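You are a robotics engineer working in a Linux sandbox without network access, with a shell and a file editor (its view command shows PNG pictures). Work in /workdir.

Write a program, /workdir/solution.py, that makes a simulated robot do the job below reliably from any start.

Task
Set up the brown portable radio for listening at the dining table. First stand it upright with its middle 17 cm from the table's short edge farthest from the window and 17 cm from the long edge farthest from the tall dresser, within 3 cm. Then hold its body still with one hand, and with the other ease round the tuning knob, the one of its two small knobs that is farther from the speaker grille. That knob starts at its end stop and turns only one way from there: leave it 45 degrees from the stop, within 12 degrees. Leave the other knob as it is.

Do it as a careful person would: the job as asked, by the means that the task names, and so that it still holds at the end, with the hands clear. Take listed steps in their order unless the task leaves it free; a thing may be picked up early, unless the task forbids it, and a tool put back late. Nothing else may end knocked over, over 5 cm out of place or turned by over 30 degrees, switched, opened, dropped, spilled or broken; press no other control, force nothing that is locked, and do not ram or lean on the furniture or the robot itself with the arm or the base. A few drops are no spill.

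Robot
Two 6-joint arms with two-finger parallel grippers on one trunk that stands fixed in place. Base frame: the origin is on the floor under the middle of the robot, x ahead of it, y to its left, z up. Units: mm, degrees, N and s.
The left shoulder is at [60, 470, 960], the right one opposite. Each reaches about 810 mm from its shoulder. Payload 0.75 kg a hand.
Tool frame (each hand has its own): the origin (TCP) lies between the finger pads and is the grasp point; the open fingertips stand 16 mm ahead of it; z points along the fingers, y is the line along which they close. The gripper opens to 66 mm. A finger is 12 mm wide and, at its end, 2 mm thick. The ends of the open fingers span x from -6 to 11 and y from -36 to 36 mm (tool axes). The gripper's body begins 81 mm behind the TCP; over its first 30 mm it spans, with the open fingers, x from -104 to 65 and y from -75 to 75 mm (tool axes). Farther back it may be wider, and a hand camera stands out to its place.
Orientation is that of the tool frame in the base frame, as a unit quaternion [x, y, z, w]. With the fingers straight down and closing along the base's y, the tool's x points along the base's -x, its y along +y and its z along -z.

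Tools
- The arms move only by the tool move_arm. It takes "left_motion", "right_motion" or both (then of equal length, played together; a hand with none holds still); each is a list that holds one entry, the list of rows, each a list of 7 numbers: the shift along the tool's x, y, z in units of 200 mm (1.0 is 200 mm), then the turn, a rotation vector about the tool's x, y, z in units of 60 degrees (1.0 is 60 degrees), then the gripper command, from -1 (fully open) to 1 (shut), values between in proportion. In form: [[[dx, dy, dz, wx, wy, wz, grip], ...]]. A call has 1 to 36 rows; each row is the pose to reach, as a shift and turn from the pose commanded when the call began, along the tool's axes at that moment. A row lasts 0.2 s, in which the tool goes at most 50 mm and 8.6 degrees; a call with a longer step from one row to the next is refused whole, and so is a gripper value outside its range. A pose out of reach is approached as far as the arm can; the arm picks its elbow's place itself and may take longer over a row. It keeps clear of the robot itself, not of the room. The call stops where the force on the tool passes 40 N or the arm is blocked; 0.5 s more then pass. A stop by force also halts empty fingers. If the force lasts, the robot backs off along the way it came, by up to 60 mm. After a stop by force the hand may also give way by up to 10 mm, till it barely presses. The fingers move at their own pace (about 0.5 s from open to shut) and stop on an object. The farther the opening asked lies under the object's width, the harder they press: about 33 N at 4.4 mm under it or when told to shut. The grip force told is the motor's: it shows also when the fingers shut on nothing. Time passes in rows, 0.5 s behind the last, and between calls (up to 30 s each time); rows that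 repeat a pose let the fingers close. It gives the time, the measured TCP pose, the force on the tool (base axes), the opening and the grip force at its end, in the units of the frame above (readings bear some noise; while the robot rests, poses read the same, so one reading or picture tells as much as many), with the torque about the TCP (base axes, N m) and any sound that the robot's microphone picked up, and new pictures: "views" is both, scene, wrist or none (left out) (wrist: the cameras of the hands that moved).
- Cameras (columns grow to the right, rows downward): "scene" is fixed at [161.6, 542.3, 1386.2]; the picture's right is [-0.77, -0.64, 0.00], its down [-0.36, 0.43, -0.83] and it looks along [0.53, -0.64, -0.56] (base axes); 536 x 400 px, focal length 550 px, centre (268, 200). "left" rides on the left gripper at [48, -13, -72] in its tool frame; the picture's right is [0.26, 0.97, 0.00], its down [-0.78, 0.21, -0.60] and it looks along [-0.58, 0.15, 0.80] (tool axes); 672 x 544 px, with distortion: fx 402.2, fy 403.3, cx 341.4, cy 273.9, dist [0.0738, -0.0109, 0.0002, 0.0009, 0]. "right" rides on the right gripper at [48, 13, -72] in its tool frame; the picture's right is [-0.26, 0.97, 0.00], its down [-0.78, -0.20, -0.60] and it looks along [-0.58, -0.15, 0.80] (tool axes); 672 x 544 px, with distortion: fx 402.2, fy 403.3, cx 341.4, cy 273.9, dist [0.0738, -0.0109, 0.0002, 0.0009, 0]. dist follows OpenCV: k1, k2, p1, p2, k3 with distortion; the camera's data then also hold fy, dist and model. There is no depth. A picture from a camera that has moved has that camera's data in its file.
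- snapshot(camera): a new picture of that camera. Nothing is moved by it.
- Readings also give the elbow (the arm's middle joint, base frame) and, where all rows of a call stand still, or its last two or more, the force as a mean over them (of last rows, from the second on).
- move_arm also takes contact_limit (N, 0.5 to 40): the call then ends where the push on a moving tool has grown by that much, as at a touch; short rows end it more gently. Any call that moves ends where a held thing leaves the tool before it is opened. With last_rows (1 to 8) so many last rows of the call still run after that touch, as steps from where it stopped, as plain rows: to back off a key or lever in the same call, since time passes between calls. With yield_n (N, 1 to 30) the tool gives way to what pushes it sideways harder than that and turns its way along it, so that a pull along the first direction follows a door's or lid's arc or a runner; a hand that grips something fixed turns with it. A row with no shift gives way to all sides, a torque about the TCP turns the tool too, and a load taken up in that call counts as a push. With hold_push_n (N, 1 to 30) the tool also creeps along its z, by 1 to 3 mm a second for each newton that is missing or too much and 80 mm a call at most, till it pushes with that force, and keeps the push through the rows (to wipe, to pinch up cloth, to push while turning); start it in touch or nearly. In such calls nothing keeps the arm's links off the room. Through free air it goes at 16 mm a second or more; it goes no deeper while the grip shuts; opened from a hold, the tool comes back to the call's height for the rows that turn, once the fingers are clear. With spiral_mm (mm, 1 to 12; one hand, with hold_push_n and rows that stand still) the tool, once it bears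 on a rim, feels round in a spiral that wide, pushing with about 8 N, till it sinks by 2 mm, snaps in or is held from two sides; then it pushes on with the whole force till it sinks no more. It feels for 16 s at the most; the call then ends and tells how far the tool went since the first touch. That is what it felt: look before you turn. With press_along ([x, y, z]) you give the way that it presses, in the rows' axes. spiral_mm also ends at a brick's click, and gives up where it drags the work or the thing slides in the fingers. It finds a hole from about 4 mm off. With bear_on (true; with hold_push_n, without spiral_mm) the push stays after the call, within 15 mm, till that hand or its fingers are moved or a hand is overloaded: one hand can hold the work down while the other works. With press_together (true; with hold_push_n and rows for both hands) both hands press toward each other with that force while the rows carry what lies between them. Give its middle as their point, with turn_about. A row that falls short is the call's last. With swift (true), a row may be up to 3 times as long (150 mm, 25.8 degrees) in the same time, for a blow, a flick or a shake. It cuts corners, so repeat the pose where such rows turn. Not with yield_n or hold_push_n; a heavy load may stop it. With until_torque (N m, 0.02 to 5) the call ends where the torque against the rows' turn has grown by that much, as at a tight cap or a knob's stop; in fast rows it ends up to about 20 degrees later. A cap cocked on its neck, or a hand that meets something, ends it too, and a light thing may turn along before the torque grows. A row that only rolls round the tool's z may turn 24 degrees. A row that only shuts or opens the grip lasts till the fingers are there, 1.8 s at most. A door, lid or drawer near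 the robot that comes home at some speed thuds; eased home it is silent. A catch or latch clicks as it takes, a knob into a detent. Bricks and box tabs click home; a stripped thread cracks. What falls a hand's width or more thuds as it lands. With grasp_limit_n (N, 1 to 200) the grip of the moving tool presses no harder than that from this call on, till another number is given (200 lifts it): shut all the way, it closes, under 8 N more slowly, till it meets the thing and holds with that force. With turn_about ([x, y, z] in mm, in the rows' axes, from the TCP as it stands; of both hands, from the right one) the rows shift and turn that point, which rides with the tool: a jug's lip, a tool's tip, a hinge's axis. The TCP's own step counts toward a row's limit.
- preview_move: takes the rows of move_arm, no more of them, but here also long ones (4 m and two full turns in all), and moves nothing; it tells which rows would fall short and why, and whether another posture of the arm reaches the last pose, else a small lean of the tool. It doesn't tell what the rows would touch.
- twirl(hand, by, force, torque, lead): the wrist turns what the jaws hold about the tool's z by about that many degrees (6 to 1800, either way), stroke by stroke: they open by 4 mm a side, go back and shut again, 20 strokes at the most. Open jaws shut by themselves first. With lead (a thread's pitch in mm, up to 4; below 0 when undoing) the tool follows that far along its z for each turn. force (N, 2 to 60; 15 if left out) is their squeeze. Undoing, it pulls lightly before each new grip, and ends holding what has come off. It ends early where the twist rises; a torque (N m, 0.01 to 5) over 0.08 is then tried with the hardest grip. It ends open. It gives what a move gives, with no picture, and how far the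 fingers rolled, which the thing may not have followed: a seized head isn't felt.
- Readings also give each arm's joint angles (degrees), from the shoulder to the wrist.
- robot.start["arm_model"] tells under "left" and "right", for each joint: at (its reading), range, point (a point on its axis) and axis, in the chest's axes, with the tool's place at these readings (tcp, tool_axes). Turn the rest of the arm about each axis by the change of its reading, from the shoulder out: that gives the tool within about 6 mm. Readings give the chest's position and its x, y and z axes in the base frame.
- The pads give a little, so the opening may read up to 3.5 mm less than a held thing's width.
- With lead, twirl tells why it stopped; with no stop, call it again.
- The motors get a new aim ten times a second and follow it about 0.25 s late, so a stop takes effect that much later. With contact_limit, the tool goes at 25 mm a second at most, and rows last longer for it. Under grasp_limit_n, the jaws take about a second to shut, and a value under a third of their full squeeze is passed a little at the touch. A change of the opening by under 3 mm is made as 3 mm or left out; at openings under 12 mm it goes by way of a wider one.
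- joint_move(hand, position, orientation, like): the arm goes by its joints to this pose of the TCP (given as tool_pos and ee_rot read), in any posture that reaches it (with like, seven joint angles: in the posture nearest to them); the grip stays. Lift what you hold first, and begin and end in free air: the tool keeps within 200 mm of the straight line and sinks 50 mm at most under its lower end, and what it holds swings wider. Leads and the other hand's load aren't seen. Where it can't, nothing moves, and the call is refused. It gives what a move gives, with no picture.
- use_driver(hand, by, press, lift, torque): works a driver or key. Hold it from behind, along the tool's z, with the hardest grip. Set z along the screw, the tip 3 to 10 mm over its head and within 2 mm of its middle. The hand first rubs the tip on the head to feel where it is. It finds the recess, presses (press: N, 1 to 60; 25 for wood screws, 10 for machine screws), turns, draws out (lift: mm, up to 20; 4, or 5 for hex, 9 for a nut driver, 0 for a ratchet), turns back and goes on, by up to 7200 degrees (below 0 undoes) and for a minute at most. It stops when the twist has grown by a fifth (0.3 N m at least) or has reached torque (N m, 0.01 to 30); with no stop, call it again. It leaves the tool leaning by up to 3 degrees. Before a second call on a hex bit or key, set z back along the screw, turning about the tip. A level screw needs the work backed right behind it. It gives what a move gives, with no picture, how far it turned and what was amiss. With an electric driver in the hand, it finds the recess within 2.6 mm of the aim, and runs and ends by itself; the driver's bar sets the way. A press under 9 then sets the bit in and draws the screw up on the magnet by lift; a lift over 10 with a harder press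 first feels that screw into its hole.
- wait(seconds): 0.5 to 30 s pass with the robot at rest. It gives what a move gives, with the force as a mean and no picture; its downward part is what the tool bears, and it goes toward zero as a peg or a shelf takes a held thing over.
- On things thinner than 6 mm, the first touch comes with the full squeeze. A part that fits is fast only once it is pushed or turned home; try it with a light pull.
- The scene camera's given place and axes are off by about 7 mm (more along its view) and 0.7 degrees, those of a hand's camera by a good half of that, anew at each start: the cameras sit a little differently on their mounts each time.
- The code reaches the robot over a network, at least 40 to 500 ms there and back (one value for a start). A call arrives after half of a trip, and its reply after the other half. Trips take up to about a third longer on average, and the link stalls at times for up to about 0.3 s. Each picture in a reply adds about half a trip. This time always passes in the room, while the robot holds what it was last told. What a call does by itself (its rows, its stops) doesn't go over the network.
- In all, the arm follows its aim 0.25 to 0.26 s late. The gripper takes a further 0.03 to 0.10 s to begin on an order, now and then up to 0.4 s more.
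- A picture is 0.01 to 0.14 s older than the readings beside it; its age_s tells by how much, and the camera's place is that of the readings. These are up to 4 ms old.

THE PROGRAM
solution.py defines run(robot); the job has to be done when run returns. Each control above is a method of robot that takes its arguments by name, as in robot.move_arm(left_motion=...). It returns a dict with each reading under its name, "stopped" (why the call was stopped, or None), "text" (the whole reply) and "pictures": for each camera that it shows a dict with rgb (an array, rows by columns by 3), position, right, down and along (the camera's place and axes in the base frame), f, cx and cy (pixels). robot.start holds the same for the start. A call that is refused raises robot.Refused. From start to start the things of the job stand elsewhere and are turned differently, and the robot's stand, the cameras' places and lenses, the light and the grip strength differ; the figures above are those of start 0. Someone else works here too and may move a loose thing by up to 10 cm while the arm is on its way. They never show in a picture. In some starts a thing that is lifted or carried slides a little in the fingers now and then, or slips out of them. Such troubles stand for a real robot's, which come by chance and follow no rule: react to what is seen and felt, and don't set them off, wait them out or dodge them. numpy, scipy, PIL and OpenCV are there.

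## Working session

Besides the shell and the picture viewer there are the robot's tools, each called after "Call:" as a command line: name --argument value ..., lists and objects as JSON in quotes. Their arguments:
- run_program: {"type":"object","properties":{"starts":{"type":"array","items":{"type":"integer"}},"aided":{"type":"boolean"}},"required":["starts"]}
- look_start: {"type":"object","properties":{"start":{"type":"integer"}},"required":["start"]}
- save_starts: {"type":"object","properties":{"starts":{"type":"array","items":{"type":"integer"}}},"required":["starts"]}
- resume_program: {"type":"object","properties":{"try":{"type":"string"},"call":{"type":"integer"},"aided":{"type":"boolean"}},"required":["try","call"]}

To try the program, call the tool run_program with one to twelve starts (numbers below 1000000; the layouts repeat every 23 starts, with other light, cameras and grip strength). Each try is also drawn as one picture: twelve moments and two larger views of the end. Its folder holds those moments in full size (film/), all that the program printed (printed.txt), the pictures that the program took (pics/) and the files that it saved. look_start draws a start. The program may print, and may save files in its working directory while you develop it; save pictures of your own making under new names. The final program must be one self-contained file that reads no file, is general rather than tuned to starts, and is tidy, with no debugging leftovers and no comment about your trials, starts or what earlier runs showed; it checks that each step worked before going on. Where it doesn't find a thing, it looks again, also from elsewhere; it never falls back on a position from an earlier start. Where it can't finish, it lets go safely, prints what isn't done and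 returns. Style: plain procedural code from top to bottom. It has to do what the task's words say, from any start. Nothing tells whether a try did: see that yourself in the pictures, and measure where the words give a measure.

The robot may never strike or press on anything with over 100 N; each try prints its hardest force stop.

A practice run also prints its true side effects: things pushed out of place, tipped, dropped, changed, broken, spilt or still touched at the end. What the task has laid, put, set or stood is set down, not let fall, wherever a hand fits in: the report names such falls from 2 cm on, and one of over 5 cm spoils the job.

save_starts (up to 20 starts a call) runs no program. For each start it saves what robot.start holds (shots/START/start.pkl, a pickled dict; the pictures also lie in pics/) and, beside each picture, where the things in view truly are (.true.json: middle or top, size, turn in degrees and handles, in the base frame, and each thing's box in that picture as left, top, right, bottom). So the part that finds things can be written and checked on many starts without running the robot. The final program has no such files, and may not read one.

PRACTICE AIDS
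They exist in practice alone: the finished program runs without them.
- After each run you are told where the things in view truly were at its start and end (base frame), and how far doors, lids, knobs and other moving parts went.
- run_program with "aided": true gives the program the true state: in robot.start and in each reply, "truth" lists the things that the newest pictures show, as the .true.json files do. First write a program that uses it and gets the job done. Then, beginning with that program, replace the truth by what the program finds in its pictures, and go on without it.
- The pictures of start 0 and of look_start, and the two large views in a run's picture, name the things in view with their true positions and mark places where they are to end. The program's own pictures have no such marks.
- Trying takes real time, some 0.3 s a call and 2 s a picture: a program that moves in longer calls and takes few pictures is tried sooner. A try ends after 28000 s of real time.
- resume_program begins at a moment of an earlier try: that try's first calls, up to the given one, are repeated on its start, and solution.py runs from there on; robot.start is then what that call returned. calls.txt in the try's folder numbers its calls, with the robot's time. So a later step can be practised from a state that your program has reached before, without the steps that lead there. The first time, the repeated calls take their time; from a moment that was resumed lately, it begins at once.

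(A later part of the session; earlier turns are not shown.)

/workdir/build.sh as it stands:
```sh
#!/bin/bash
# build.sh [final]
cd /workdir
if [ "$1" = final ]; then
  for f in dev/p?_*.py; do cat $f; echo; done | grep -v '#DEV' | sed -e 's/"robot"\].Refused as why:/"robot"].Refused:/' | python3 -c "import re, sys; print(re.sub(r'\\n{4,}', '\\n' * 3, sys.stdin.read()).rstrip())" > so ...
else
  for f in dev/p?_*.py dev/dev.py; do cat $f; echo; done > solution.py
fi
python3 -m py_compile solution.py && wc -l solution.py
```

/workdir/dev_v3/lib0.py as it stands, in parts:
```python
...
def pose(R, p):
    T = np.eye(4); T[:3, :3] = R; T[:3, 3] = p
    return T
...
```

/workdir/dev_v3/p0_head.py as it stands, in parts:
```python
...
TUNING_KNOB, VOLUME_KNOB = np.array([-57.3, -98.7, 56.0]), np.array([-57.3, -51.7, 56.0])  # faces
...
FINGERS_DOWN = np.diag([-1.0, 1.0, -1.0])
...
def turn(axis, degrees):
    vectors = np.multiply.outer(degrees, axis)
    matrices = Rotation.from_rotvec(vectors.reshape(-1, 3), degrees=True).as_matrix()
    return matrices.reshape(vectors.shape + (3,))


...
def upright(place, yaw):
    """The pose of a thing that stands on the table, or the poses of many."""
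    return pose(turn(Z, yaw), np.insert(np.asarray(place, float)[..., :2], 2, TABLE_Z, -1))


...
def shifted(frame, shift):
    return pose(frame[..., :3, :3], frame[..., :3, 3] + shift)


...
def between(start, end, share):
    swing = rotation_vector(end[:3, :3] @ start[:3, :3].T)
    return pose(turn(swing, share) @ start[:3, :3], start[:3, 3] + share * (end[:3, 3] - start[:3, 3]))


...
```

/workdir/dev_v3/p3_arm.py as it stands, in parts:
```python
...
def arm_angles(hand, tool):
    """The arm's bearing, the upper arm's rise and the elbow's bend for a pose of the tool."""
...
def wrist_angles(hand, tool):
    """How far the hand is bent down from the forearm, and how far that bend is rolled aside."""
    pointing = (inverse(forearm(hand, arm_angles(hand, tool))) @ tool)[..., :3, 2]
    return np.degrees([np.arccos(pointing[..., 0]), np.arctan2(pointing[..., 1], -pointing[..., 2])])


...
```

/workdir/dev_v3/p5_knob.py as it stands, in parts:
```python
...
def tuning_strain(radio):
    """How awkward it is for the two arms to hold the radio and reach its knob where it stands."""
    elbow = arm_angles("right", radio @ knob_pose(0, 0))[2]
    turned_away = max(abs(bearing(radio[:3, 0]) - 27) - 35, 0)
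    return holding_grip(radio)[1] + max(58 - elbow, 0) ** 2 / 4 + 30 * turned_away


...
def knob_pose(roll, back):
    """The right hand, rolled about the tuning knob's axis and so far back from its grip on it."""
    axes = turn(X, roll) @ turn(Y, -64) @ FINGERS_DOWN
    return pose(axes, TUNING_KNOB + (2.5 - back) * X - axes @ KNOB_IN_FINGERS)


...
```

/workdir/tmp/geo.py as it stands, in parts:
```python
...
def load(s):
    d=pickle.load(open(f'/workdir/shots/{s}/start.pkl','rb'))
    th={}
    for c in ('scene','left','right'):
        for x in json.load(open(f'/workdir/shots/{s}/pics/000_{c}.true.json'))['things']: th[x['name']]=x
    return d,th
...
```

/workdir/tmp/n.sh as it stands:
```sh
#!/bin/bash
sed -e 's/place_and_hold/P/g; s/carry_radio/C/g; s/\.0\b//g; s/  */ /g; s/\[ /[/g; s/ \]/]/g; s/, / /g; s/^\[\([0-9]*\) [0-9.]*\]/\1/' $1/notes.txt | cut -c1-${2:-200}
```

```bash
cd /workdir && grep -l "out of reach" runs/01[3-8]*/notes.txt; grep -h -o "\['.*" runs/01[3-8]*/notes.txt | sed 's/[0-9.]\+/N/g' | sort | uniq -c | sort -rn | head -20
```

```text
runs/017_start100/notes.txt
runs/017_start102/notes.txt
runs/017_start110/notes.txt
      6 ['stopped in row N (right hand): the held thing left the tool; the commanded pose is now the measured one']
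      4 ['stopped in row N (left hand): the held thing left the tool; the commanded pose is now the measured one']
      4 ['right hand out of reach, approached as far as the arm can: row N (row N: the arm is stretched; short by N mm and N degrees)']
      2 ['right hand out of reach, approached as far as the arm can: row N (row N: joint N at its end (N is at the shoulder); short by N mm and N degrees)']
      1 ['heard: thud']
```

```bash
cd /workdir && for s in 100 102 110; do echo == $s; bash tmp/n.sh runs/017_start$s 330 | grep -v "^[0-9]* truth" | grep -B2 -A3 "out of reach"; done
```

```text
== 100
1 mount left 1 0.46 [-6. -7.6 14.5]
2 mount right 1 0.97 [1.2 -1.3 -0.9]
3 run l n=8 [353. 386. 1102.] err [1. 1.1 2.1] 0.7 tau [-0.2 3.1 1.2] F15 lead [-0.2 1. 0.4] sag [-0.1 -0.3 0.2] gap 66 q [16 -10 93 0 97 16] ['right hand out of reach approached as far as the arm can: row 10 (row 10: joint 5 at its end (1 is at the shoulder); short by 21 mm and 1 degrees)']
3 run r n=8 [297. -21. 1088.] err [4.2 1.4 -11.9] 0.6 tau [0.5 -0.7 0.4] F5 lead [0.5 -1.4 -5.3] sag [0.2 -1.1 -5.4] gap 66 q [62 44 16 0 121 62] ['right hand out of reach approached as far as the arm can: row 10 (row 10: joint 5 at its end (1 is at the shoulder); short by 21 mm and 1 degrees)']
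4 look_round l n=14 [157. 221. 1145.] err [-3.3 1.1 -5.2] 1.3 tau [-0.1 -1.7 -1.3] F11 lead [1.1 -0.7 -1.] sag [1.2 -0. -0.7] gap 66 q [73 -25 99 -6 92 19] 
4 look_round r n=14 [163. -216. 1162.] err [3.1 3.6 12.4] 0.1 tau [0.3 2.3 1.3] F13 lead [0.9 0.4 -2.5] sag [0.8 -0.6 -2.8] gap 66 q [72 -23 95 -5 93 18] 
6 mount left 2 0.67 [-0.8 -5.4 -2.3]
== 102
1 mount left 1 0.41 [5. -5.9 -14.9]
2 mount right 1 1.00 [3.1 -1.9 -1.7]
3 run l n=8 [391. 375. 1095.] err [4.1 1.2 -4.6] 0.4 tau [-0.3 3.2 -2.4] F8 lead [-0.5 1.7 -0.9] sag [-0.4 0.4 -0.3] gap 66 q [16 -2 86 0 96 16] ['right hand out of reach approached as far as the arm can: row 9 (row 9: the arm is stretched; short by 15 mm and 0 degrees)']
3 run r n=8 [303. -18. 1077.] err [10.1 0.7 -22.7] 0.3 tau [0.6 -2.2 1.] F8 lead [1.2 2.4 -0.2] sag [1. 3.3 -0.4] gap 66 q [62 46 13 0 121 61] ['right hand out of reach approached as far as the arm can: row 9 (row 9: the arm is stretched; short by 15 mm and 0 degrees)']
4 look_round l n=14 [159. 224. 1146.] err [-1.2 4.3 -3.8] 1.1 tau [-0.2 -1.7 -1.7] F13 lead [-0. -0.5 -1.8] sag [0.1 0.2 -1.4] gap 66 q [72 -25 99 -6 92 19] 
4 look_round r n=14 [164. -227. 1142.] err [4.3 -7.1 -8.4] 1.6 tau [0.2 2.3 1.1] F12 lead [2.6 0.4 -5.4] sag [2.5 -0.6 -5.6] gap 66 q [71 -27 102 -5 88 17] 
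6 mount left 2 0.99 [5.7 -6. -7.5]
== 110
1 mount left 1 0.71 [2.1 -1.9 -4.6]
2 mount right 1 0.92 [2.5 -0.9 -3.3]
3 run l n=8 [331. 271. 1097.] err [3.2 -0.2 -3.2] 0.5 tau [-0.3 2.5 -2.6] F9 lead [-0.5 1.5 -0.8] sag [-0.4 0.4 -0.2] gap 66 q [36 -4 88 0 97 36] ['right hand out of reach approached as far as the arm can: row 9 (row 9: the arm is stretched; short by 18 mm and 1 degrees)']
3 run r n=8 [300. -17. 1085.] err [6.4 -0.7 -14.8] 1.1 tau [0.5 -1.3 0.6] F3 lead [0.8 2.5 -0.6] sag [0.6 3. -0.8] gap 66 q [62 46 12 0 122 62] ['right hand out of reach approached as far as the arm can: row 9 (row 9: the arm is stretched; short by 18 mm and 1 degrees)']
4 look_round l n=14 [159. 224. 1150.] err [-0.8 4.5 0.2] 0.7 tau [-0.2 1.3 2.4] F15 lead [-0.3 0.9 -0.3] sag [-0.2 0.4 -0.8] gap 66 q [72 -25 99 -6 92 19] 
4 look_round r n=14 [166. -227. 1145.] err [5.6 -6.8 -5.2] 0.9 tau [0.3 2.9 1.1] F14 lead [2.8 0.6 -4.7] sag [2.7 -0.6 -4.9] gap 66 q [70 -26 101 -5 90 17] 
6 mount left 2 0.97 [0.1 -2.8 0.6]
```

```bash
cd /workdir && cat > solution.py <<'EOF'
def run(robot):
    print(robot.start["text"])
EOF
python3 - <<'EOF'
import cv2, numpy as np
ids=[137,139,141,144,146,148,161,167,172,181,187,192,201,205,208,219,224,229,238]
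ims=[]
for i in ids:
    im=cv2.resize(cv2.imread('/workdir/runs/020_start245/pics/%03d_right.png'%i),(336,272))
    cv2.putText(im,str(i),(5,20),0,0.7,(0,255,255),2); ims.append(im)
ims.append(np.zeros_like(ims[0]))
cv2.imwrite('/workdir/tmp/k245.png',np.vstack([np.hstack(ims[r*5:r*5+5]) for r in range(4)]))
EOF
```

```text
(no output)
```

View /workdir/tmp/k245.png

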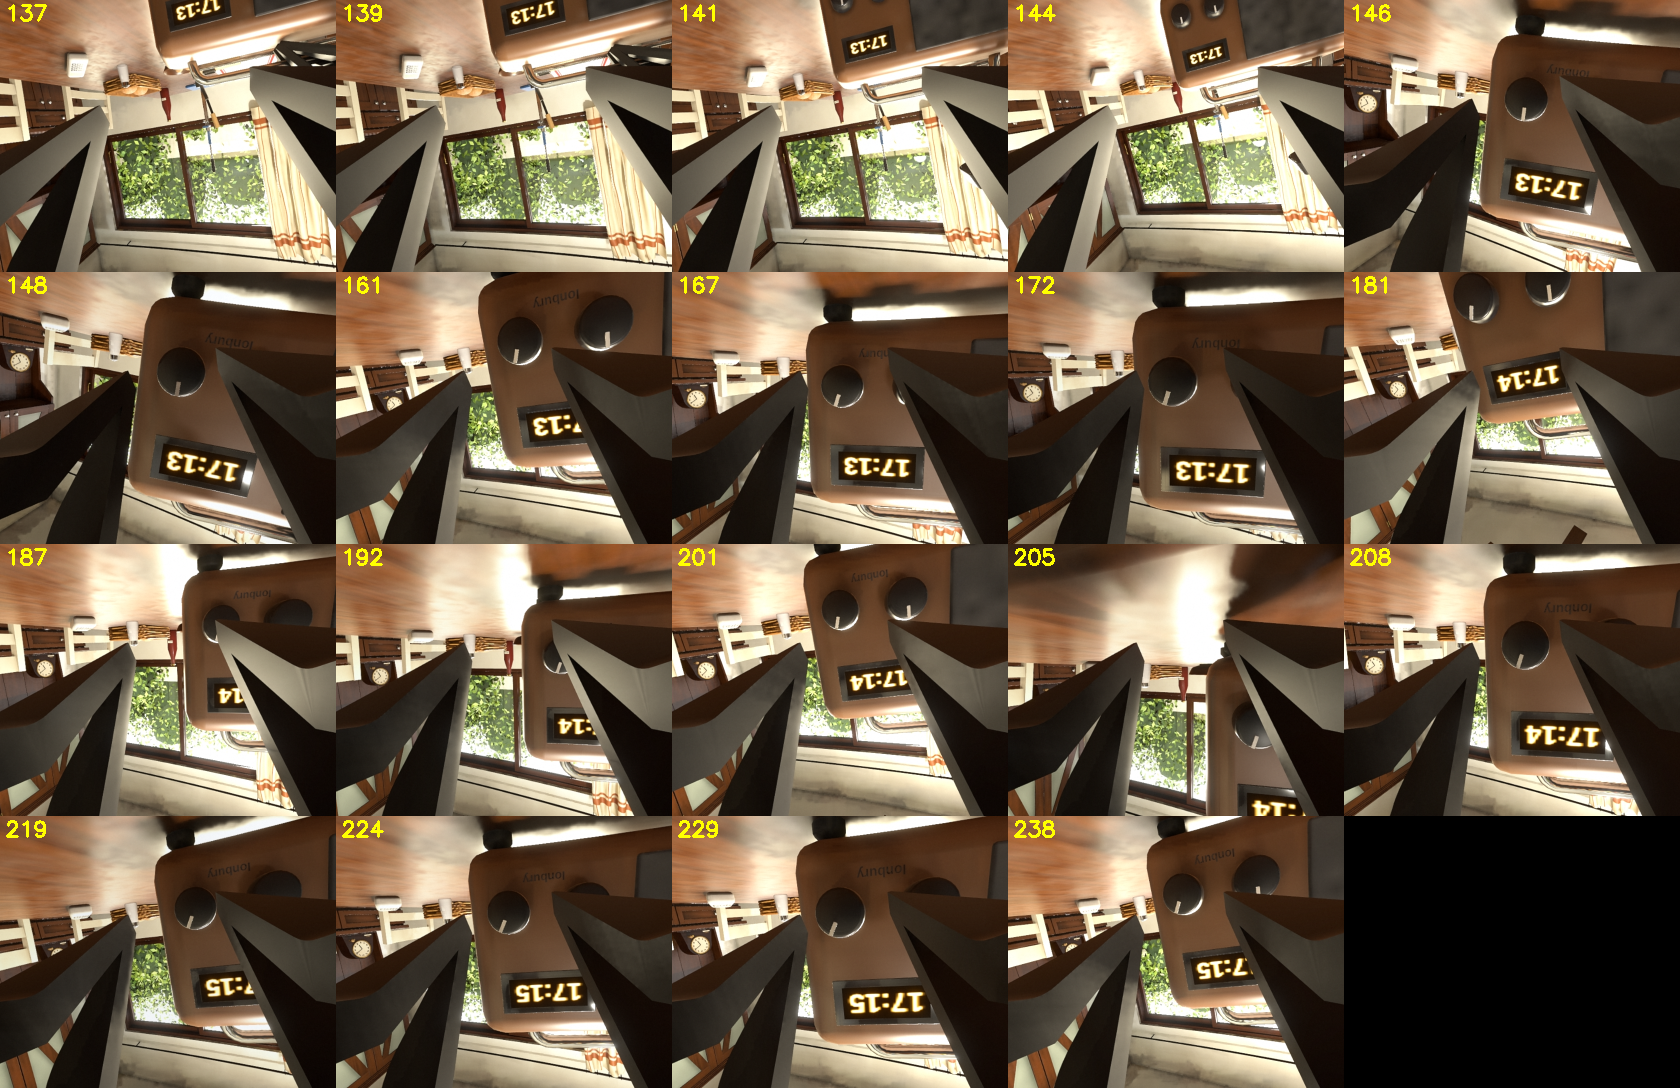

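Call:
resume_program --try "020_start245" --call 121

```text
start 245: the program ran to its end; ended at 193 s after 0 calls; force stops 0; side effects: radio is still touched; picture: runs/022_start245/film.png
truly, at the start (base frame, mm): radio middle [567.0, 22.0, 856.0], turned -90.0 degrees; dining table top [1061.0, 71.0, 760.0], turned -135.0 degrees; radio tuning knob middle [516.0, -77.0, 816.0], turned to 0.0 degrees (shut 0.0, open 270.0); radio volume knob middle [516.0, -30.0, 816.0], turned to 0.0 degrees (shut 0.0, open 270.0)
truly, at the end (base frame, mm): radio middle [454.0, -126.0, 856.0], turned -59.0 degrees; dining table top [1061.0, 71.0, 760.0], turned -135.0 degrees; radio tuning knob middle [461.0, -237.0, 816.0], turned to 0.0 degrees (shut 0.0, open 270.0)
truly, parts that move: radio tuning knob turns from 0 (shut) to 270 (open) degrees: 0 at the start, 0 to 0 on the way, 0 at the end; radio volume knob turns from 0 (shut) to 270 (open) degrees: 0 at the start, 0 to 0 on the way, 0 at the end
t: 193.3
left_tool_pos: [441.5, -105.1, 928.9]
left_ee_rot: [0.455, 0.788, -0.207, 0.36]
left_ft_force: [7.1, -8.6, 2.5]
left_wrist_torque: [-0.04, 0.09, -0.06]
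left_finger_gap: 7.3
left_finger_force: 25.1
left_joint angles: [55.5, 43.5, 0.0, 61.3, 7.3, 26.5, -9.6]
left_elbow: [201.2, 264.0, 1137.0]
right_tool_pos: [426.6, -275.7, 830.6]
right_ee_rot: [-0.281, 0.792, -0.011, 0.542]
right_ft_force: [-6.7, -5.7, 10.1]
right_wrist_torque: [-0.15, 0.45, 0.1]
right_finger_gap: 38.8
right_finger_force: 0.0
right_joint angles: [35.3, 24.8, 0.0, 144.1, -161.0, 55.1, 155.2]
right_elbow: [207.0, -365.9, 1207.1]
right joints allow a turn about the tool's z of: [20.0, -330.0]
chest position: [-0.2, 0.2, 960.0]
chest axes: [[1.0, 0.0, 0.0002], [0.0, 1.0, -0.0002], [-0.0002, 0.0002, 1.0]]
stops so far: 1
```

Call:
resume_program --try "020_start245" --call 129

```text
start 245: the program ran to its end; ended at 206 s after 0 calls; force stops 0; side effects: radio is still touched; radio tuning is still touched; picture: runs/023_start245/film.png
truly, at the start (base frame, mm): radio middle [567.0, 22.0, 856.0], turned -90.0 degrees; dining table top [1061.0, 71.0, 760.0], turned -135.0 degrees; radio tuning knob middle [516.0, -77.0, 816.0], turned to 0.0 degrees (shut 0.0, open 270.0); radio volume knob middle [516.0, -30.0, 816.0], turned to 0.0 degrees (shut 0.0, open 270.0)
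truly, at the end (base frame, mm): radio middle [454.0, -127.0, 856.0], turned -59.0 degrees; dining table top [1061.0, 71.0, 760.0], turned -135.0 degrees; radio tuning knob middle [460.0, -238.0, 816.0], turned to 18.2 degrees (shut 0.0, open 270.0); radio volume knob middle [437.0, -198.0, 816.0], turned to 0.0 degrees (shut 0.0, open 270.0)
truly, parts that move: radio tuning knob turns from 0 (shut) to 270 (open) degrees: 0 at the start, 0 to 18.2 on the way, 18.2 at the end; radio volume knob turns from 0 (shut) to 270 (open) degrees: 0 at the start, 0 to 0 on the way, 0 at the end
t: 206.3
left_tool_pos: [441.2, -105.4, 929.0]
left_ee_rot: [0.455, 0.788, -0.207, 0.36]
left_ft_force: [7.9, -10.0, 1.1]
left_wrist_torque: [0.26, 0.28, -0.08]
left_finger_gap: 7.3
left_finger_force: 25.1
left_joint angles: [55.5, 43.5, 0.0, 61.3, 7.3, 26.4, -9.6]
left_elbow: [201.2, 264.0, 1137.0]
right_tool_pos: [463.6, -254.0, 828.4]
right_ee_rot: [-0.21, 0.811, 0.107, 0.535]
right_ft_force: [5.6, 6.5, -10.0]
right_wrist_torque: [0.14, -0.33, -0.18]
right_finger_gap: 26.9
right_finger_force: 24.9
right_joint angles: [29.7, 27.9, 0.0, 136.1, -175.4, 50.2, 175.4]
right_elbow: [228.0, -373.9, 1197.1]
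right hand out of reach, approached as far as the arm can: row 13 (row 13: joint 4, 6 at its end (1 is at the shoulder); short by 10.0 mm and 4.0 degrees)
right joints allow a turn about the tool's z of: [0.0, -350.0]
chest position: [0.1, -0.0, 960.0]
chest axes: [[1.0, 0.0, -0.0001], [0.0, 1.0, 0.0], [0.0001, 0.0, 1.0]]
stops so far: 1
```

```bash
cd /workdir && ./build.sh final && python3 - <<'EOF'
import pickle, numpy as np
s=pickle.load(open('shots/15/start.pkl','rb'))
print(s.keys())
for j in s['arm_model']['right'].items(): print(j)
EOF
for s in 107 130; do echo == $s; bash tmp/n.sh runs/018_start$s 200 | grep -v "^[0-9]* truth" | grep -E "like|swing_to|come_before|read_knob|twist|looking|leave_knob|survey|sight" ; done
```

```text
1103 solution.py
dict_keys(['stopped', 'text', 't', 'left_tool_pos', 'left_ee_rot', 'left_ft_force', 'left_wrist_torque', 'left_finger_gap', 'left_finger_force', 'left_joint angles', 'left_elbow', 'right_tool_pos', 'right_ee_rot', 'right_ft_force', 'right_wrist_torque', 'right_finger_gap', 'right_finger_force', 'right_joint angles', 'right_elbow', 'chest position', 'chest axes', 'pictures', 'arm_model'])
('at', [40.02, 5.12, 0.0, 89.6, 0.0, 85.92, 40.02])
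('range', [[-175.0, 175.0], [-104.0, 70.0], [0.0, 0.0], [2.0, 178.0], [-175.0, 175.0], [-105.0, 126.0], [-175.0, 175.0]])
('point', [[60.0, -470.0, -48.0], [60.0, -470.0, 0.0], [60.0, -470.0, 0.0], [125.9, -414.6, 293.5], [278.6, -286.5, 277.0], [354.9, -222.4, 268.8], [354.0, -223.1, 164.1]])
('axis', [[0.0, 0.0, 1.0], [-0.643, 0.7659, 0.0], [0.0, 0.0, 0.0], [-0.643, 0.7659, 0.0], [0.7633, 0.6408, -0.0822], [-0.643, 0.7659, 0.0], [-0.0086, -0.0072, -0.9999]])
('slides', [False, False, False, False, False, False, False])
('tcp', [353.3, -223.8, 69.1])
('tool_axes', [[-1.0, 0.0009, 0.0078], [0.0009, 1.0, -0.0072], [-0.0078, -0.0072, -0.9999]])
== 107
7 survey [573.1 23.5] 0.02 goal [459.8 -136.9] off [113.3 160.5]
7 looking [0. 35.]
9 sight left sure 94 0.85 0.83 seen off [-4. 0.2 -4.2] [0.8 0.9 0.2] [3.2 1.3]
42 survey [521.4 -55.9] -20.41 goal [459.4 -137.1] off [62. 81.2]
42 looking [0. 35.]
44 sight right sure 119 0.96 0.84 seen off [5. -3. -1.] [1.2 -0.1 -0.2] [8.2 1.2]
65 survey [535.9 -41.7] -17.38 goal [457.9 -137.7] off [77.9 96.]
65 looking [4.6 35.]
67 sight right sure 124 0.98 0.84 seen off [5.8 -4.1 -1.1] [1.1 0.1 -0.5] [8.8 1.2]
114 survey [467.5 -104.4] 42.38 goal [457.9 -137.7] off [9.6 33.3]
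114 looking [0. 35.]
116 sight right sure 109 0.85 0.81 seen off [4.8 7.1 9.4] [1.8 -0.9 -0.4] [5.1 2.]
148 survey [468.1 -125.1] 19.39 goal [463.8 -131.7] off [4.3 6.6]
148 looking [150.5 60.]
150 sight left sure 89 0.93 0.80 seen off [-4. -3.6 -1.7] [0.1 -0.1 -0.3] [5.3 0.4]
163 like [50.3 -24. 0. 134.6 113.2 -30.1 -113.2]
164 swing_to<come_before_knob r n=1 [321. -279. 1039.] err [0.4 2.8 -4.6] 1 tau [0.1 2.4 1.7] F15 lead [0.1 0.9 0.1] sag [0. -0.1 -0.2] gap 66 q [50 -34 146 114 -30 -99] 
165 come_before_knob r n=6 [321. -282. 921.] err [-0.1 -0.7 -2.1] 0.8 tau [0.3 -1.3 2.1] F10 lead [-0.2 -0.2 0.3] sag [-0.3 0.4 -0.1] gap 66 q [50 -12 159 54 -36 -30] 
166 sight right sure 69 0.97 0.98 seen off [1.2 2.8 11.9] [2.4 -0.6 -0.7] [6. 2.6]
168 sight right sure 67 0.92 0.91 seen off [-0.8 -6. 0.1] [-1.1 -1.6 -0.6] [5.6 2.1]
170 sight right sure 52 1.00 0.94 seen off [0.3 1.6 1.7] [0.3 0. 0.1] [2.1 0.3]
172 sight right sure 48 0.98 0.96 seen off [-0.4 0.4 -0.] [0.2 0. -0.3] [1.2 0.3]
175 set_opening<twist_knob r n=1 [443. -235. 822.] err [0. 0. 0.] 0 tau [-0. -1.8 -2.1] F13 lead [-0.1 0.2 -0.6] sag [-0. 0.8 -0.1] gap 27 q [44 30 134 44 -52 -35] 
176 twist_knob<tune r n=23 [445. -244. 820.] err [0.3 -3.6 -2.8] 1 tau [-0.3 -2.3 1.2] F9 lead [0.3 0.2 0.1] sag [-0. 0.8 -0.1] gap 27 q [29 28 138 2 -51 27] 
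179 set_opening<twist_knob r n=1 [445. -243. 820.] err [0. 0. 0.] 0 tau [0.3 -1.9 1.1] F7 lead [0.2 0.2 0.1] sag [-0. 0.8 -0.1] gap 39 q [29 28 138 1 -51 27] 
180 twist_knob r n=6 [412. -254. 821.] err [0.4 0.8 0.5] 0.1 tau [0.2 2.4 2.6] F17 lead [0. 1.8 0.3] sag [-0. 0.8 -0.3] gap 39 q [31 26 145 3 -56 27] 
182 sight right sure 53 0.93 0.94 seen off [0.1 -1.9 -2.5] [-0.4 0.1 0.1] [2.8 0.4]
183 leave_knob r n=7 [320. -282. 887.] err [-0.4 -0. 3.6] 1 tau [0.1 2.3 1.5] F18 lead [-0.2 1.3 0.2] sag [-0.2 0.4 -0.2] gap 39 q [52 1 162 40 -50 -10] 
184 leave_knob r n=8 [320. -284. 1042.] err [-0.8 -2.3 -1.8] 0.3 tau [0.1 1.7 -2.3] F9 lead [0.1 0.9 -1.2] sag [0. 0.2 -0.7] gap 39 q [51 -36 148 108 -31 -92] 
184 like [70. -15. 0. 88.2 -3.3 90.8 3.3]
185 swing_to<leave_knob r n=1 [159. -221. 1145.] err [-0.8 -1.5 -4.7] 0.6 tau [0.5 -0.8 -3.1] F17 lead [0.2 -0.2 -0.9] sag [-0. 0.2 -0.3] gap 39 q [70 -26 100 -3 91 20] 
195 survey [466.3 -122.] 19.52 goal [463.4 -127.5] off [2.9 5.5]
== 130
7 survey [581.3 32.6] -0.45 goal [466.5 -127.3] off [114.8 159.9]
7 looking [0. 35.]
9 sight left sure 88 0.80 0.80 seen off [-4.3 -0. -4.5] [1.1 0.9 0.4] [4.9 1.5]
45 survey [523.1 -46.] -19.20 goal [463.2 -131.6] off [59.9 85.6]
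45 looking [1. 35.]
47 sight right sure 113 0.93 0.76 seen off [4.4 -3.6 -2.] [1.1 -0.4 -0.7] [7.4 1.3]
92 survey [454.8 -97.9] 44.79 goal [454.9 -118.6] off [-0.1 20.6]
92 looking [0. 35.]
94 sight right sure 101 0.82 0.71 seen off [-15.5 3.9 5.5] [1.9 -0.6 -0.3] [18. 2.]
127 survey [466.5 -118.8] 17.99 goal [472.8 -118.2] off [-6.3 -0.6]
127 looking [111.9 60.]
129 sight left sure 52 0.93 0.77 seen off [-11.9 -7.8 -4.] [0. 0.2 -0.5] [12.9 0.5]
140 like [57.4 -25.1 0. 134.9 112.8 -39.2 -112.8]
141 swing_to<come_before_knob r n=1 [316. -269. 1039.] err [0.3 3.2 -4.4] 0.9 tau [0.1 2.4 1.9] F15 lead [-0.3 1.1 0.2] sag [-0.3 0.2 -0.2] gap 66 q [58 -35 146 113 -39 -93] 
142 come_before_knob r n=6 [315. -274. 922.] err [-0.5 -2.5 -1.6] 0.6 tau [0.1 -1.2 1.7] F9 lead [-0.2 -0.5 0.] sag [-0.3 0. -0.3] gap 66 q [57 -14 160 66 -39 -35] 
143 sight right sure 61 0.98 0.99 seen off [-2.9 5.9 11.6] [2.1 -0.8 -0.9] [9.9 2.4]
145 sight right sure 62 0.87 0.79 seen off [0.1 -9.1 0.7] [-1. -1.5 -0.8] [7.9 2.]
147 sight right sure 44 0.85 0.85 seen off [1.5 0.8 1.8] [0.4 -0.4 -0.2] [2. 0.6]
149 sight right sure 43 0.90 0.92 seen off [-1.1 0.5 0.3] [0. -0.2 0.9] [1. 0.9]
152 set_opening<twist_knob r n=1 [439. -228. 823.] err [0. 0. 0.] 0 tau [-2. -1.4 -2.3] F14 lead [-0.2 0.1 -0.5] sag [-0.1 0.8 -0.] gap 27 q [47 29 136 50 -54 -35] 
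153 twist_knob<tune r n=23 [439. -238. 821.] err [-1.1 -4.5 -1.8] 0.8 tau [-0.2 -2.5 -0.5] F12 lead [0.2 -0. -0.2] sag [-0.1 0.8 -0.] gap 27 q [32 27 142 8 -54 26] 
156 set_opening<twist_knob r n=1 [438. -237. 820.] err [0. 0. 0.] 0 tau [0.6 -1.9 -0.1] F9 lead [0.3 0.3 -0.2] sag [-0.1 0.8 -0.] gap 39 q [32 27 142 7 -54 26] 
157 twist_knob r n=6 [404. -248. 818.] err [-0.2 -0.4 -1.4] 0.5 tau [0.2 2.6 2.4] F17 lead [0. 2. 0.3] sag [-0.1 0.9 -0.2] gap 39 q [34 26 149 9 -60 26] 
159 sight right sure 51 0.91 0.81 seen off [0.5 -2.8 -3.2] [-0.5 0.8 -1.7] [3. 2.]
160 leave_knob r n=8 [315. -272. 886.] err [0.2 -0. 2.6] 0.7 tau [0.2 2.2 1.8] F17 lead [0.5 1.4 0.1] sag [0.4 0.5 -0.3] gap 39 q [62 0 163 57 -52 -14] 
161 leave_knob r n=8 [311. -271. 1040.] err [-3.8 0.4 -3.2] 0.9 tau [-0.2 1.8 -2.4] F10 lead [-0. 1. -1.1] sag [0.1 0.2 -0.6] gap 39 q [63 -37 147 110 -45 -87] 
161 like [75. -16. 0. 88.5 -5.2 92.3 5.2]
162 swing_to<leave_knob r n=1 [160. -222. 1146.] err [-0.5 -1.5 -4.1] 0.4 tau [0.4 -1. -2.8] F16 lead [0. -0.3 -0.9] sag [-0.2 0.2 -0.3] gap 39 q [75 -28 101 -5 92 27] 
172 survey [462.9 -124.7] 16.09 goal [468.9 -124.4] off [-6. -0.3]
```

```bash
cd /workdir && cat > solution.py <<'EOF'
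def run(robot):
    print({k: v for k, v in robot.start.items() if k not in ("text", "pictures", "arm_model")})
EOF
```

```text
(no output)
```

Call:
resume_program --try "020_start245" --call 129

```text
start 245: the program ran to its end; ended at 206 s after 0 calls; force stops 0; side effects: radio is still touched; radio tuning is still touched; picture: runs/024_start245/film.png
truly, at the start (base frame, mm): radio middle [567.0, 22.0, 856.0], turned -90.0 degrees; dining table top [1061.0, 71.0, 760.0], turned -135.0 degrees; radio tuning knob middle [516.0, -77.0, 816.0], turned to 0.0 degrees (shut 0.0, open 270.0); radio volume knob middle [516.0, -30.0, 816.0], turned to 0.0 degrees (shut 0.0, open 270.0)
truly, at the end (base frame, mm): radio middle [454.0, -127.0, 856.0], turned -59.0 degrees; dining table top [1061.0, 71.0, 760.0], turned -135.0 degrees; radio tuning knob middle [460.0, -238.0, 816.0], turned to 18.2 degrees (shut 0.0, open 270.0); radio volume knob middle [437.0, -198.0, 816.0], turned to 0.0 degrees (shut 0.0, open 270.0)
truly, parts that move: radio tuning knob turns from 0 (shut) to 270 (open) degrees: 0 at the start, 0 to 18.2 on the way, 18.2 at the end; radio volume knob turns from 0 (shut) to 270 (open) degrees: 0 at the start, 0 to 0 on the way, 0 at the end
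{'stopped': None, 't': 206.3, 'left_tool_pos': [441.2, -105.4, 929.0], 'left_ee_rot': [0.455, 0.788, -0.207, 0.36], 'left_ft_force': [7.9, -10.0, 1.1], 'left_wrist_torque': [0.26, 0.28, -0.08], 'left_finger_gap': 7.3, 'left_finger_force': 25.1, 'left_joint angles': [55.5, 43.5, 0.0, 61.3, 7.3, 26.4, -9.6], 'left_elbow': [201.2, 264.0, 1137.0], 'right_tool_pos': [463.6, -254.0, 828.4], 'right_ee_rot': [-0.21, 0.811, 0.107, 0.535], 'right_ft_force': [5.6, 6.5, -10.0], 'right_wrist_torque': [0.14, -0.33, -0.18], 'right_finger_gap': 26.9, 'right_finger_force': 24.9, 'right_joint angles': [29.7, 27.9, 0.0, 136.1, -175.4, 50.2, 175.4], 'right_elbow': [228.0, -373.9, 1197.1], 'right hand out of reach, approached as far as the arm can': 'row 13 (row 13: joint 4, 6 at its end (1 is at the shoulder); short by 10.0 mm and 4.0 degrees)', "right joints allow a turn about the tool's z of": [0.0, -350.0], 'chest position': [0.1, -0.0, 960.0], 'chest axes': [[1.0, 0.0, -0.0001], [0.0, 1.0, 0.0], [0.0001, 0.0, 1.0]], 'stops so far': 1}
```

```bash
cd /workdir && ./build.sh final && ls tmp/*.py | head -80 && cat > tmp/look245.py <<'EOF'
import pickle, sys, numpy as np, cv2
sys.path.insert(0,'/workdir')
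import solution as S
L=pickle.load(open(sys.argv[1]+'/log.pkl','rb'))
calls=[int(c) for c in sys.argv[2:]]
ims=[]
for e in L:
    if e['call'] in calls:
        for cam,p in e['pictures'].items():
            im=cv2.resize(np.ascontiguousarray(p['rgb'][...,::-1]),(560,453))
            cv2.putText(im,'%d %s'%(e['call'],cam),(5,20),0,0.7,(0,255,255),2); ims.append(im)
while len(ims)%3: ims.append(np.zeros_like(ims[0]))
cv2.imwrite('/workdir/tmp/look.png',np.vstack([np.hstack(ims[r*3:r*3+3]) for r in range(len(ims)//3)]))
EOF
python3 tmp/look245.py runs/021_start245 88 89 90 93 94 97 98 109 110
```

```text
1103 solution.py
tmp/cal.py
tmp/ev.py
tmp/final_v1.py
tmp/fitf.py
tmp/fitm.py
tmp/fits.py
tmp/geo.py
tmp/hang.py
tmp/hops.py
tmp/jump.py
tmp/kin.py
tmp/moved.py
tmp/neutral.py
tmp/sheet.py
tmp/summ.py
tmp/surv.py
tmp/surv2.py
tmp/surv3.py
tmp/surv4.py
tmp/surv5.py
tmp/t1.py
tmp/t10.py
tmp/t11.py
tmp/t12.py
tmp/t13.py
tmp/t14.py
tmp/t15.py
tmp/t2.py
tmp/t3.py
tmp/t4.py
tmp/t5.py
tmp/t6.py
tmp/t7.py
tmp/t8.py
tmp/t9.py
tmp/x2.py
tmp/xlib.py
tmp/zoom.py
```

View /workdir/tmp/look.png

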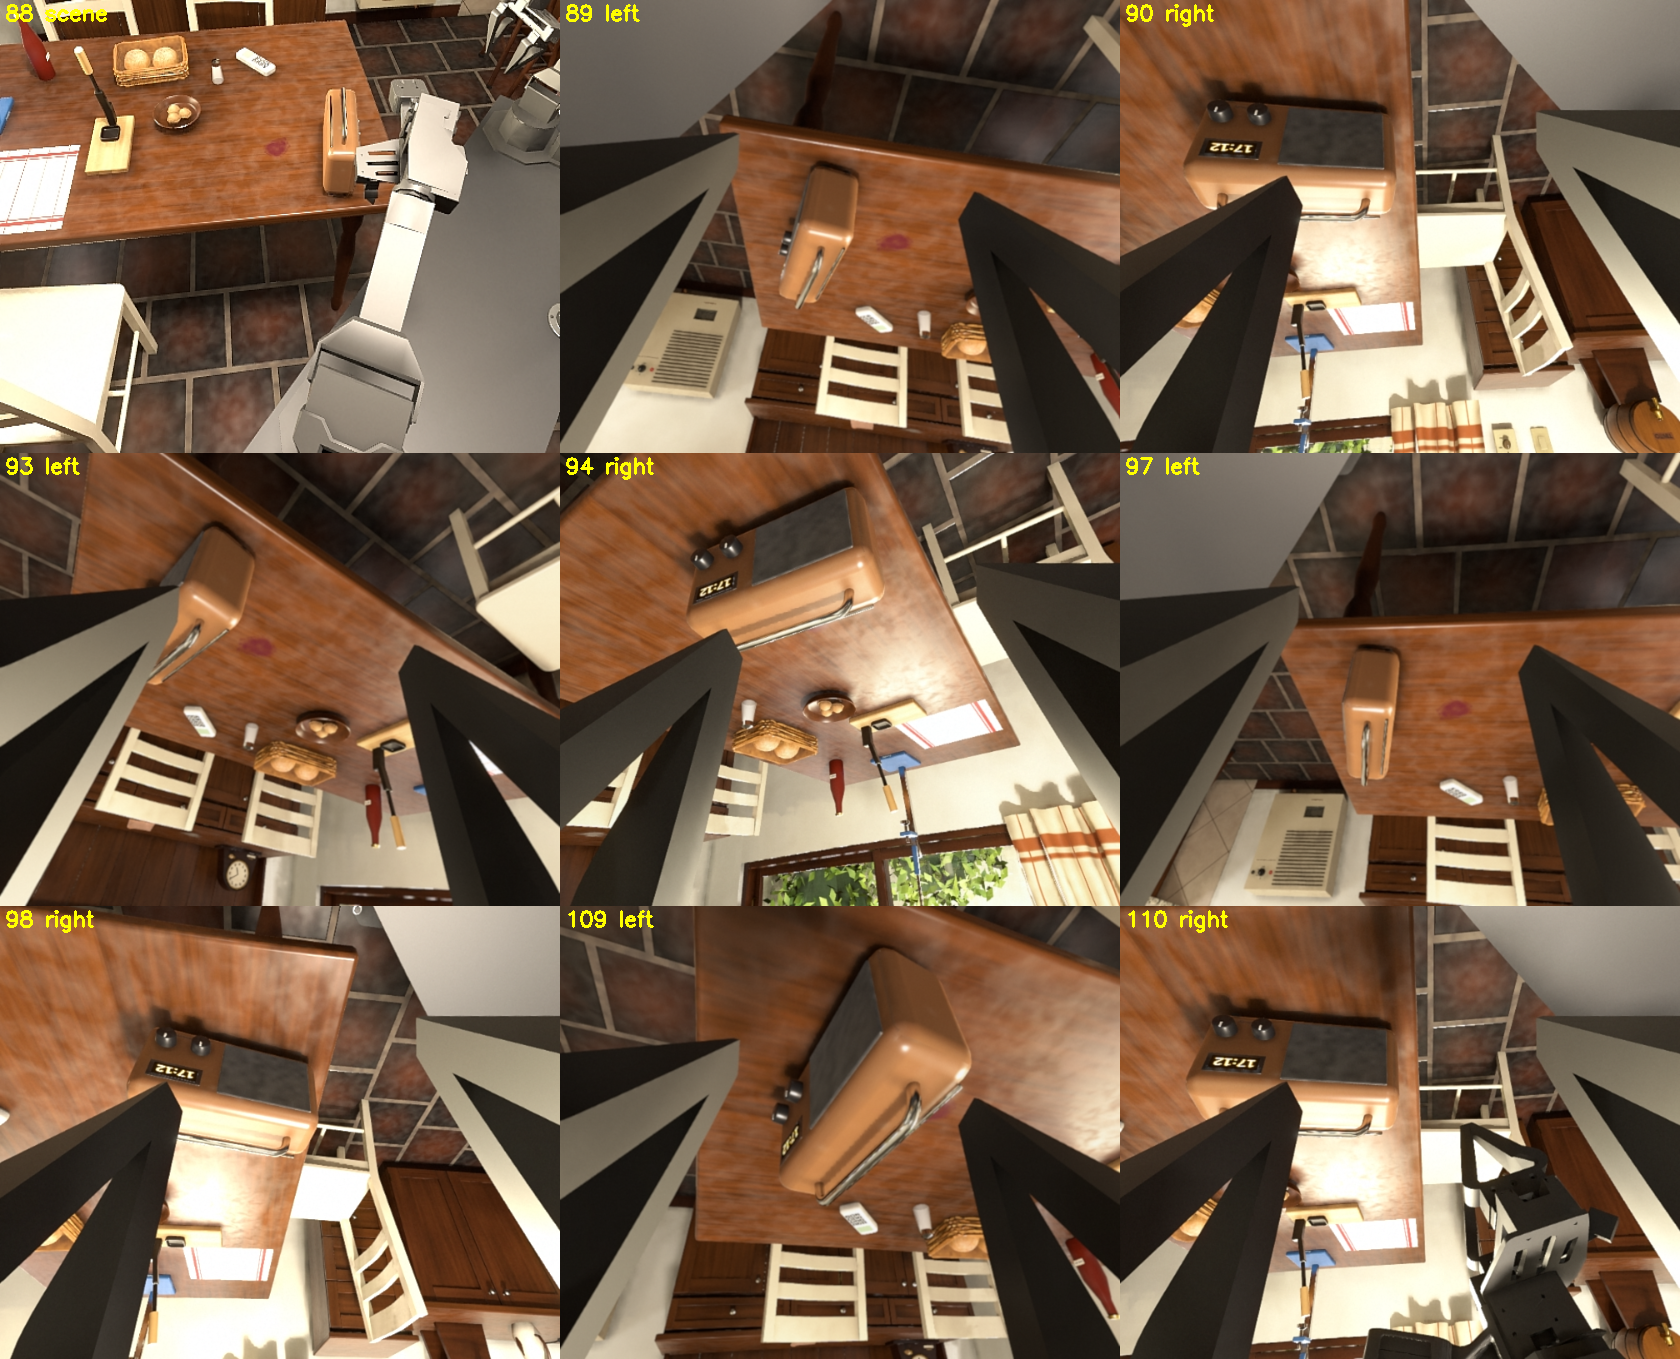

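```bash
cd /workdir && cat > tmp/porch.py <<'EOF'
import sys; sys.path.insert(0,'/workdir')
import numpy as np, solution as S
from solution import *
np.set_printoptions(precision=0, suppress=True, linewidth=200)
goals=[(488,106),(453,71),(453,0),(523,0),(488,35),(453,-71),(453,-141),(523,142),(430,-165),(545,165)]
def q(tool):
    b,r=wrist_angles("right",tool)
    return arm_angles("right",tool)[2], r%360-180, -b
def check(porch):
    for g in goals:
        out=[]
        for yaw in (-10,0,10,20,30,40,50,60,66):
            radio=upright(g,yaw)
            if tuning_strain(radio)>120: out.append('   --            '); continue
            P=[radio@porch, radio@shifted(knob_pose(0,130),100*Z), radio@shifted(knob_pose(0,130),60*Z), radio@knob_pose(0,65), radio@knob_pose(-25,30), radio@knob_pose(-25,0), radio@knob_pose(25,0)]
            Q=np.array([q(between(a,b,s)) for a,b in zip(P,P[1:]) for s in np.linspace(0,1,8)])
            out.append('%3d %4d %3d|%3d %3d'%(Q[0,0],Q[0,1],-Q[0,2],np.abs(Q[:,1]).max(),(-Q[:,2]).min()))
        print(g, ' ; '.join(out))
print('old'); check(shifted(knob_pose(0,130),220*Z))
print('new'); check(pose(turn(Y,-90)@FINGERS_DOWN, TUNING_KNOB+[-100,0,220]))
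EOF
python3 tmp/porch.py
```

```text
old
(488, 106)  38  116  93|116  59 ;  65  114  78|114  49 ;  82  109  63|109  40 ;  94  104  47|104  33 ; 101   99  29| 99  26 ; 103   96  10| 96  10 ;  99 -101   8|101   8 ;  91 -103  25|103  18 ;    --            
(453, 71)  55  117  93|117  61 ;  76  114  79|114  52 ;  92  109  65|109  44 ; 104  103  50|103  38 ; 111   97  32| 97  31 ; 113   89  11| 89  11 ; 110  -90   8| 90   8 ; 102  -98  26| 98  25 ;    --            
(453, 0)  78  117  89|117  59 ;  94  113  77|113  52 ; 108  107  63|107  47 ; 117  101  46|101  42 ; 123   95  25| 95  25 ; 123   83   1| 83   1 ; 118  -92  19| 92  19 ; 108  -99  36| 99  33 ;    --            
(523, 0)    --             ;  92  110  68|110  46 ; 104  104  53|104  40 ; 112   98  35| 98  34 ; 115   90  14| 90  14 ; 112  -86   6| 86   6 ; 105  -96  24| 96  24 ;  93 -103  40|103  28 ;    --            
(488, 35)  67  116  87|116  57 ;  85  112  74|112  49 ;  99  107  59|107  42 ; 109  100  43|100  36 ; 114   94  23| 94  23 ; 114   75   2| 75   2 ; 108  -93  17| 93  17 ;  98 -100  34|100  27 ;    --            
(453, -71)    --             ; 110  112  75|112  53 ; 121  106  61|106  50 ; 129  102  41|102  40 ; 132  103  15|103  14 ; 129 -100  12|100  12 ; 122  -97  33| 97  33 ; 111 -102  48|102  40 ;    --            
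(453, -141)    --             ;    --             ; 132  107  58|107  53 ; 137  109  32|109  30 ; 137 -152   8|152   4 ; 132 -102  31|102  31 ; 123 -102  48|102  46 ; 111 -106  60|106  46 ;    --            
(523, 142)    --             ;  50  115  77|115  47 ;  70  111  61|111  36 ;  83  107  45|107  27 ;  90  104  28|104  19 ;  92  110  10|110   9 ;  88 -121   9|121   7 ;  78 -112  25|112   9 ;    --            
(430, -165)    --             ;    --             ; 136  110  65|110  57 ; 141  115  37|115  32 ; 141 -142  16|142   9 ; 135 -106  40|106  38 ; 126 -105  54|105  49 ;    --             ;    --            
(545, 165)    --             ;    --             ;  61  113  61|113  34 ;  75  109  45|109  23 ;  82  108  27|108  14 ;  84  122  11|122   6 ;  79 -134  10|134   2 ;    --             ;    --            
new
(488, 106)  49   91  93|116  59 ;  72   86  82|109  49 ;  88   76  71| 99  40 ;  99   62  60| 85  33 ; 106   42  50| 69  26 ; 108   16  43| 49  21 ; 104  -13  41| 50  18 ;  95  -39  45| 77  18 ;    --            
(453, 71)  64   92  96|117  61 ;  84   87  86|109  52 ;  99   77  75| 99  44 ; 110   63  64| 83  38 ; 117   43  54| 63  33 ; 118   16  47| 42  28 ; 115  -13  45| 42  26 ; 107  -39  49| 66  25 ;    --            
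(453, 0)  86   93  95|115  59 ; 102   86  85|107  52 ; 115   75  75| 94  47 ; 124   58  64| 75  42 ; 129   34  54| 49  36 ; 129    2  48| 27  29 ; 124  -27  50| 47  32 ; 114  -49  56| 68  33 ;    --            
(523, 0)    --             ;  99   79  77|100  46 ; 110   66  67| 86  40 ; 118   47  56| 64  34 ; 120   20  48| 44  29 ; 118   -9  46| 37  26 ; 110  -36  49| 62  26 ;  98  -56  55| 82  28 ;    --            
(488, 35)  75   91  92|114  57 ;  92   84  82|105  49 ; 105   72  71| 93  42 ; 115   56  60| 74  36 ; 119   32  51| 53  32 ; 119    3  46| 31  26 ; 113  -25  47| 52  26 ; 103  -48  52| 74  27 ;    --            
(453, -71)    --             ; 118   85  85|104  53 ; 129   71  74| 89  50 ; 137   51  62| 66  45 ; 140   19  51| 35  34 ; 137  -16  51| 34  33 ; 129  -43  57| 57  40 ; 118  -61  64| 79  40 ;    --            
(453, -141)    --             ;    --             ; 142   67  71| 83  53 ; 148   39  55| 52  39 ; 148   -5  48| 25  31 ; 141  -39  57| 52  40 ; 131  -59  66| 75  46 ; 118  -71  73| 90  46 ;    --            
(523, 142)    --             ;  58   85  79|110  47 ;  76   76  67|102  36 ;  88   62  56| 92  27 ;  94   43  46| 80  19 ;  96   16  39| 63  12 ;  92  -13  37| 67   9 ;  82  -41  40| 95   9 ;    --            
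(430, -165)    --             ;    --             ; 147   71  74| 89  57 ; 154   42  53| 57  39 ; 153  -13  46| 28  30 ; 146  -47  60| 62  44 ; 135  -64  70| 81  49 ;    --             ;    --            
(545, 165)    --             ;    --             ;  67   77  65|108  34 ;  79   63  53| 99  23 ;  86   44  43| 89  14 ;  88   17  35| 78   6 ;  83  -14  33| 88   2 ;    --             ;    --            
```

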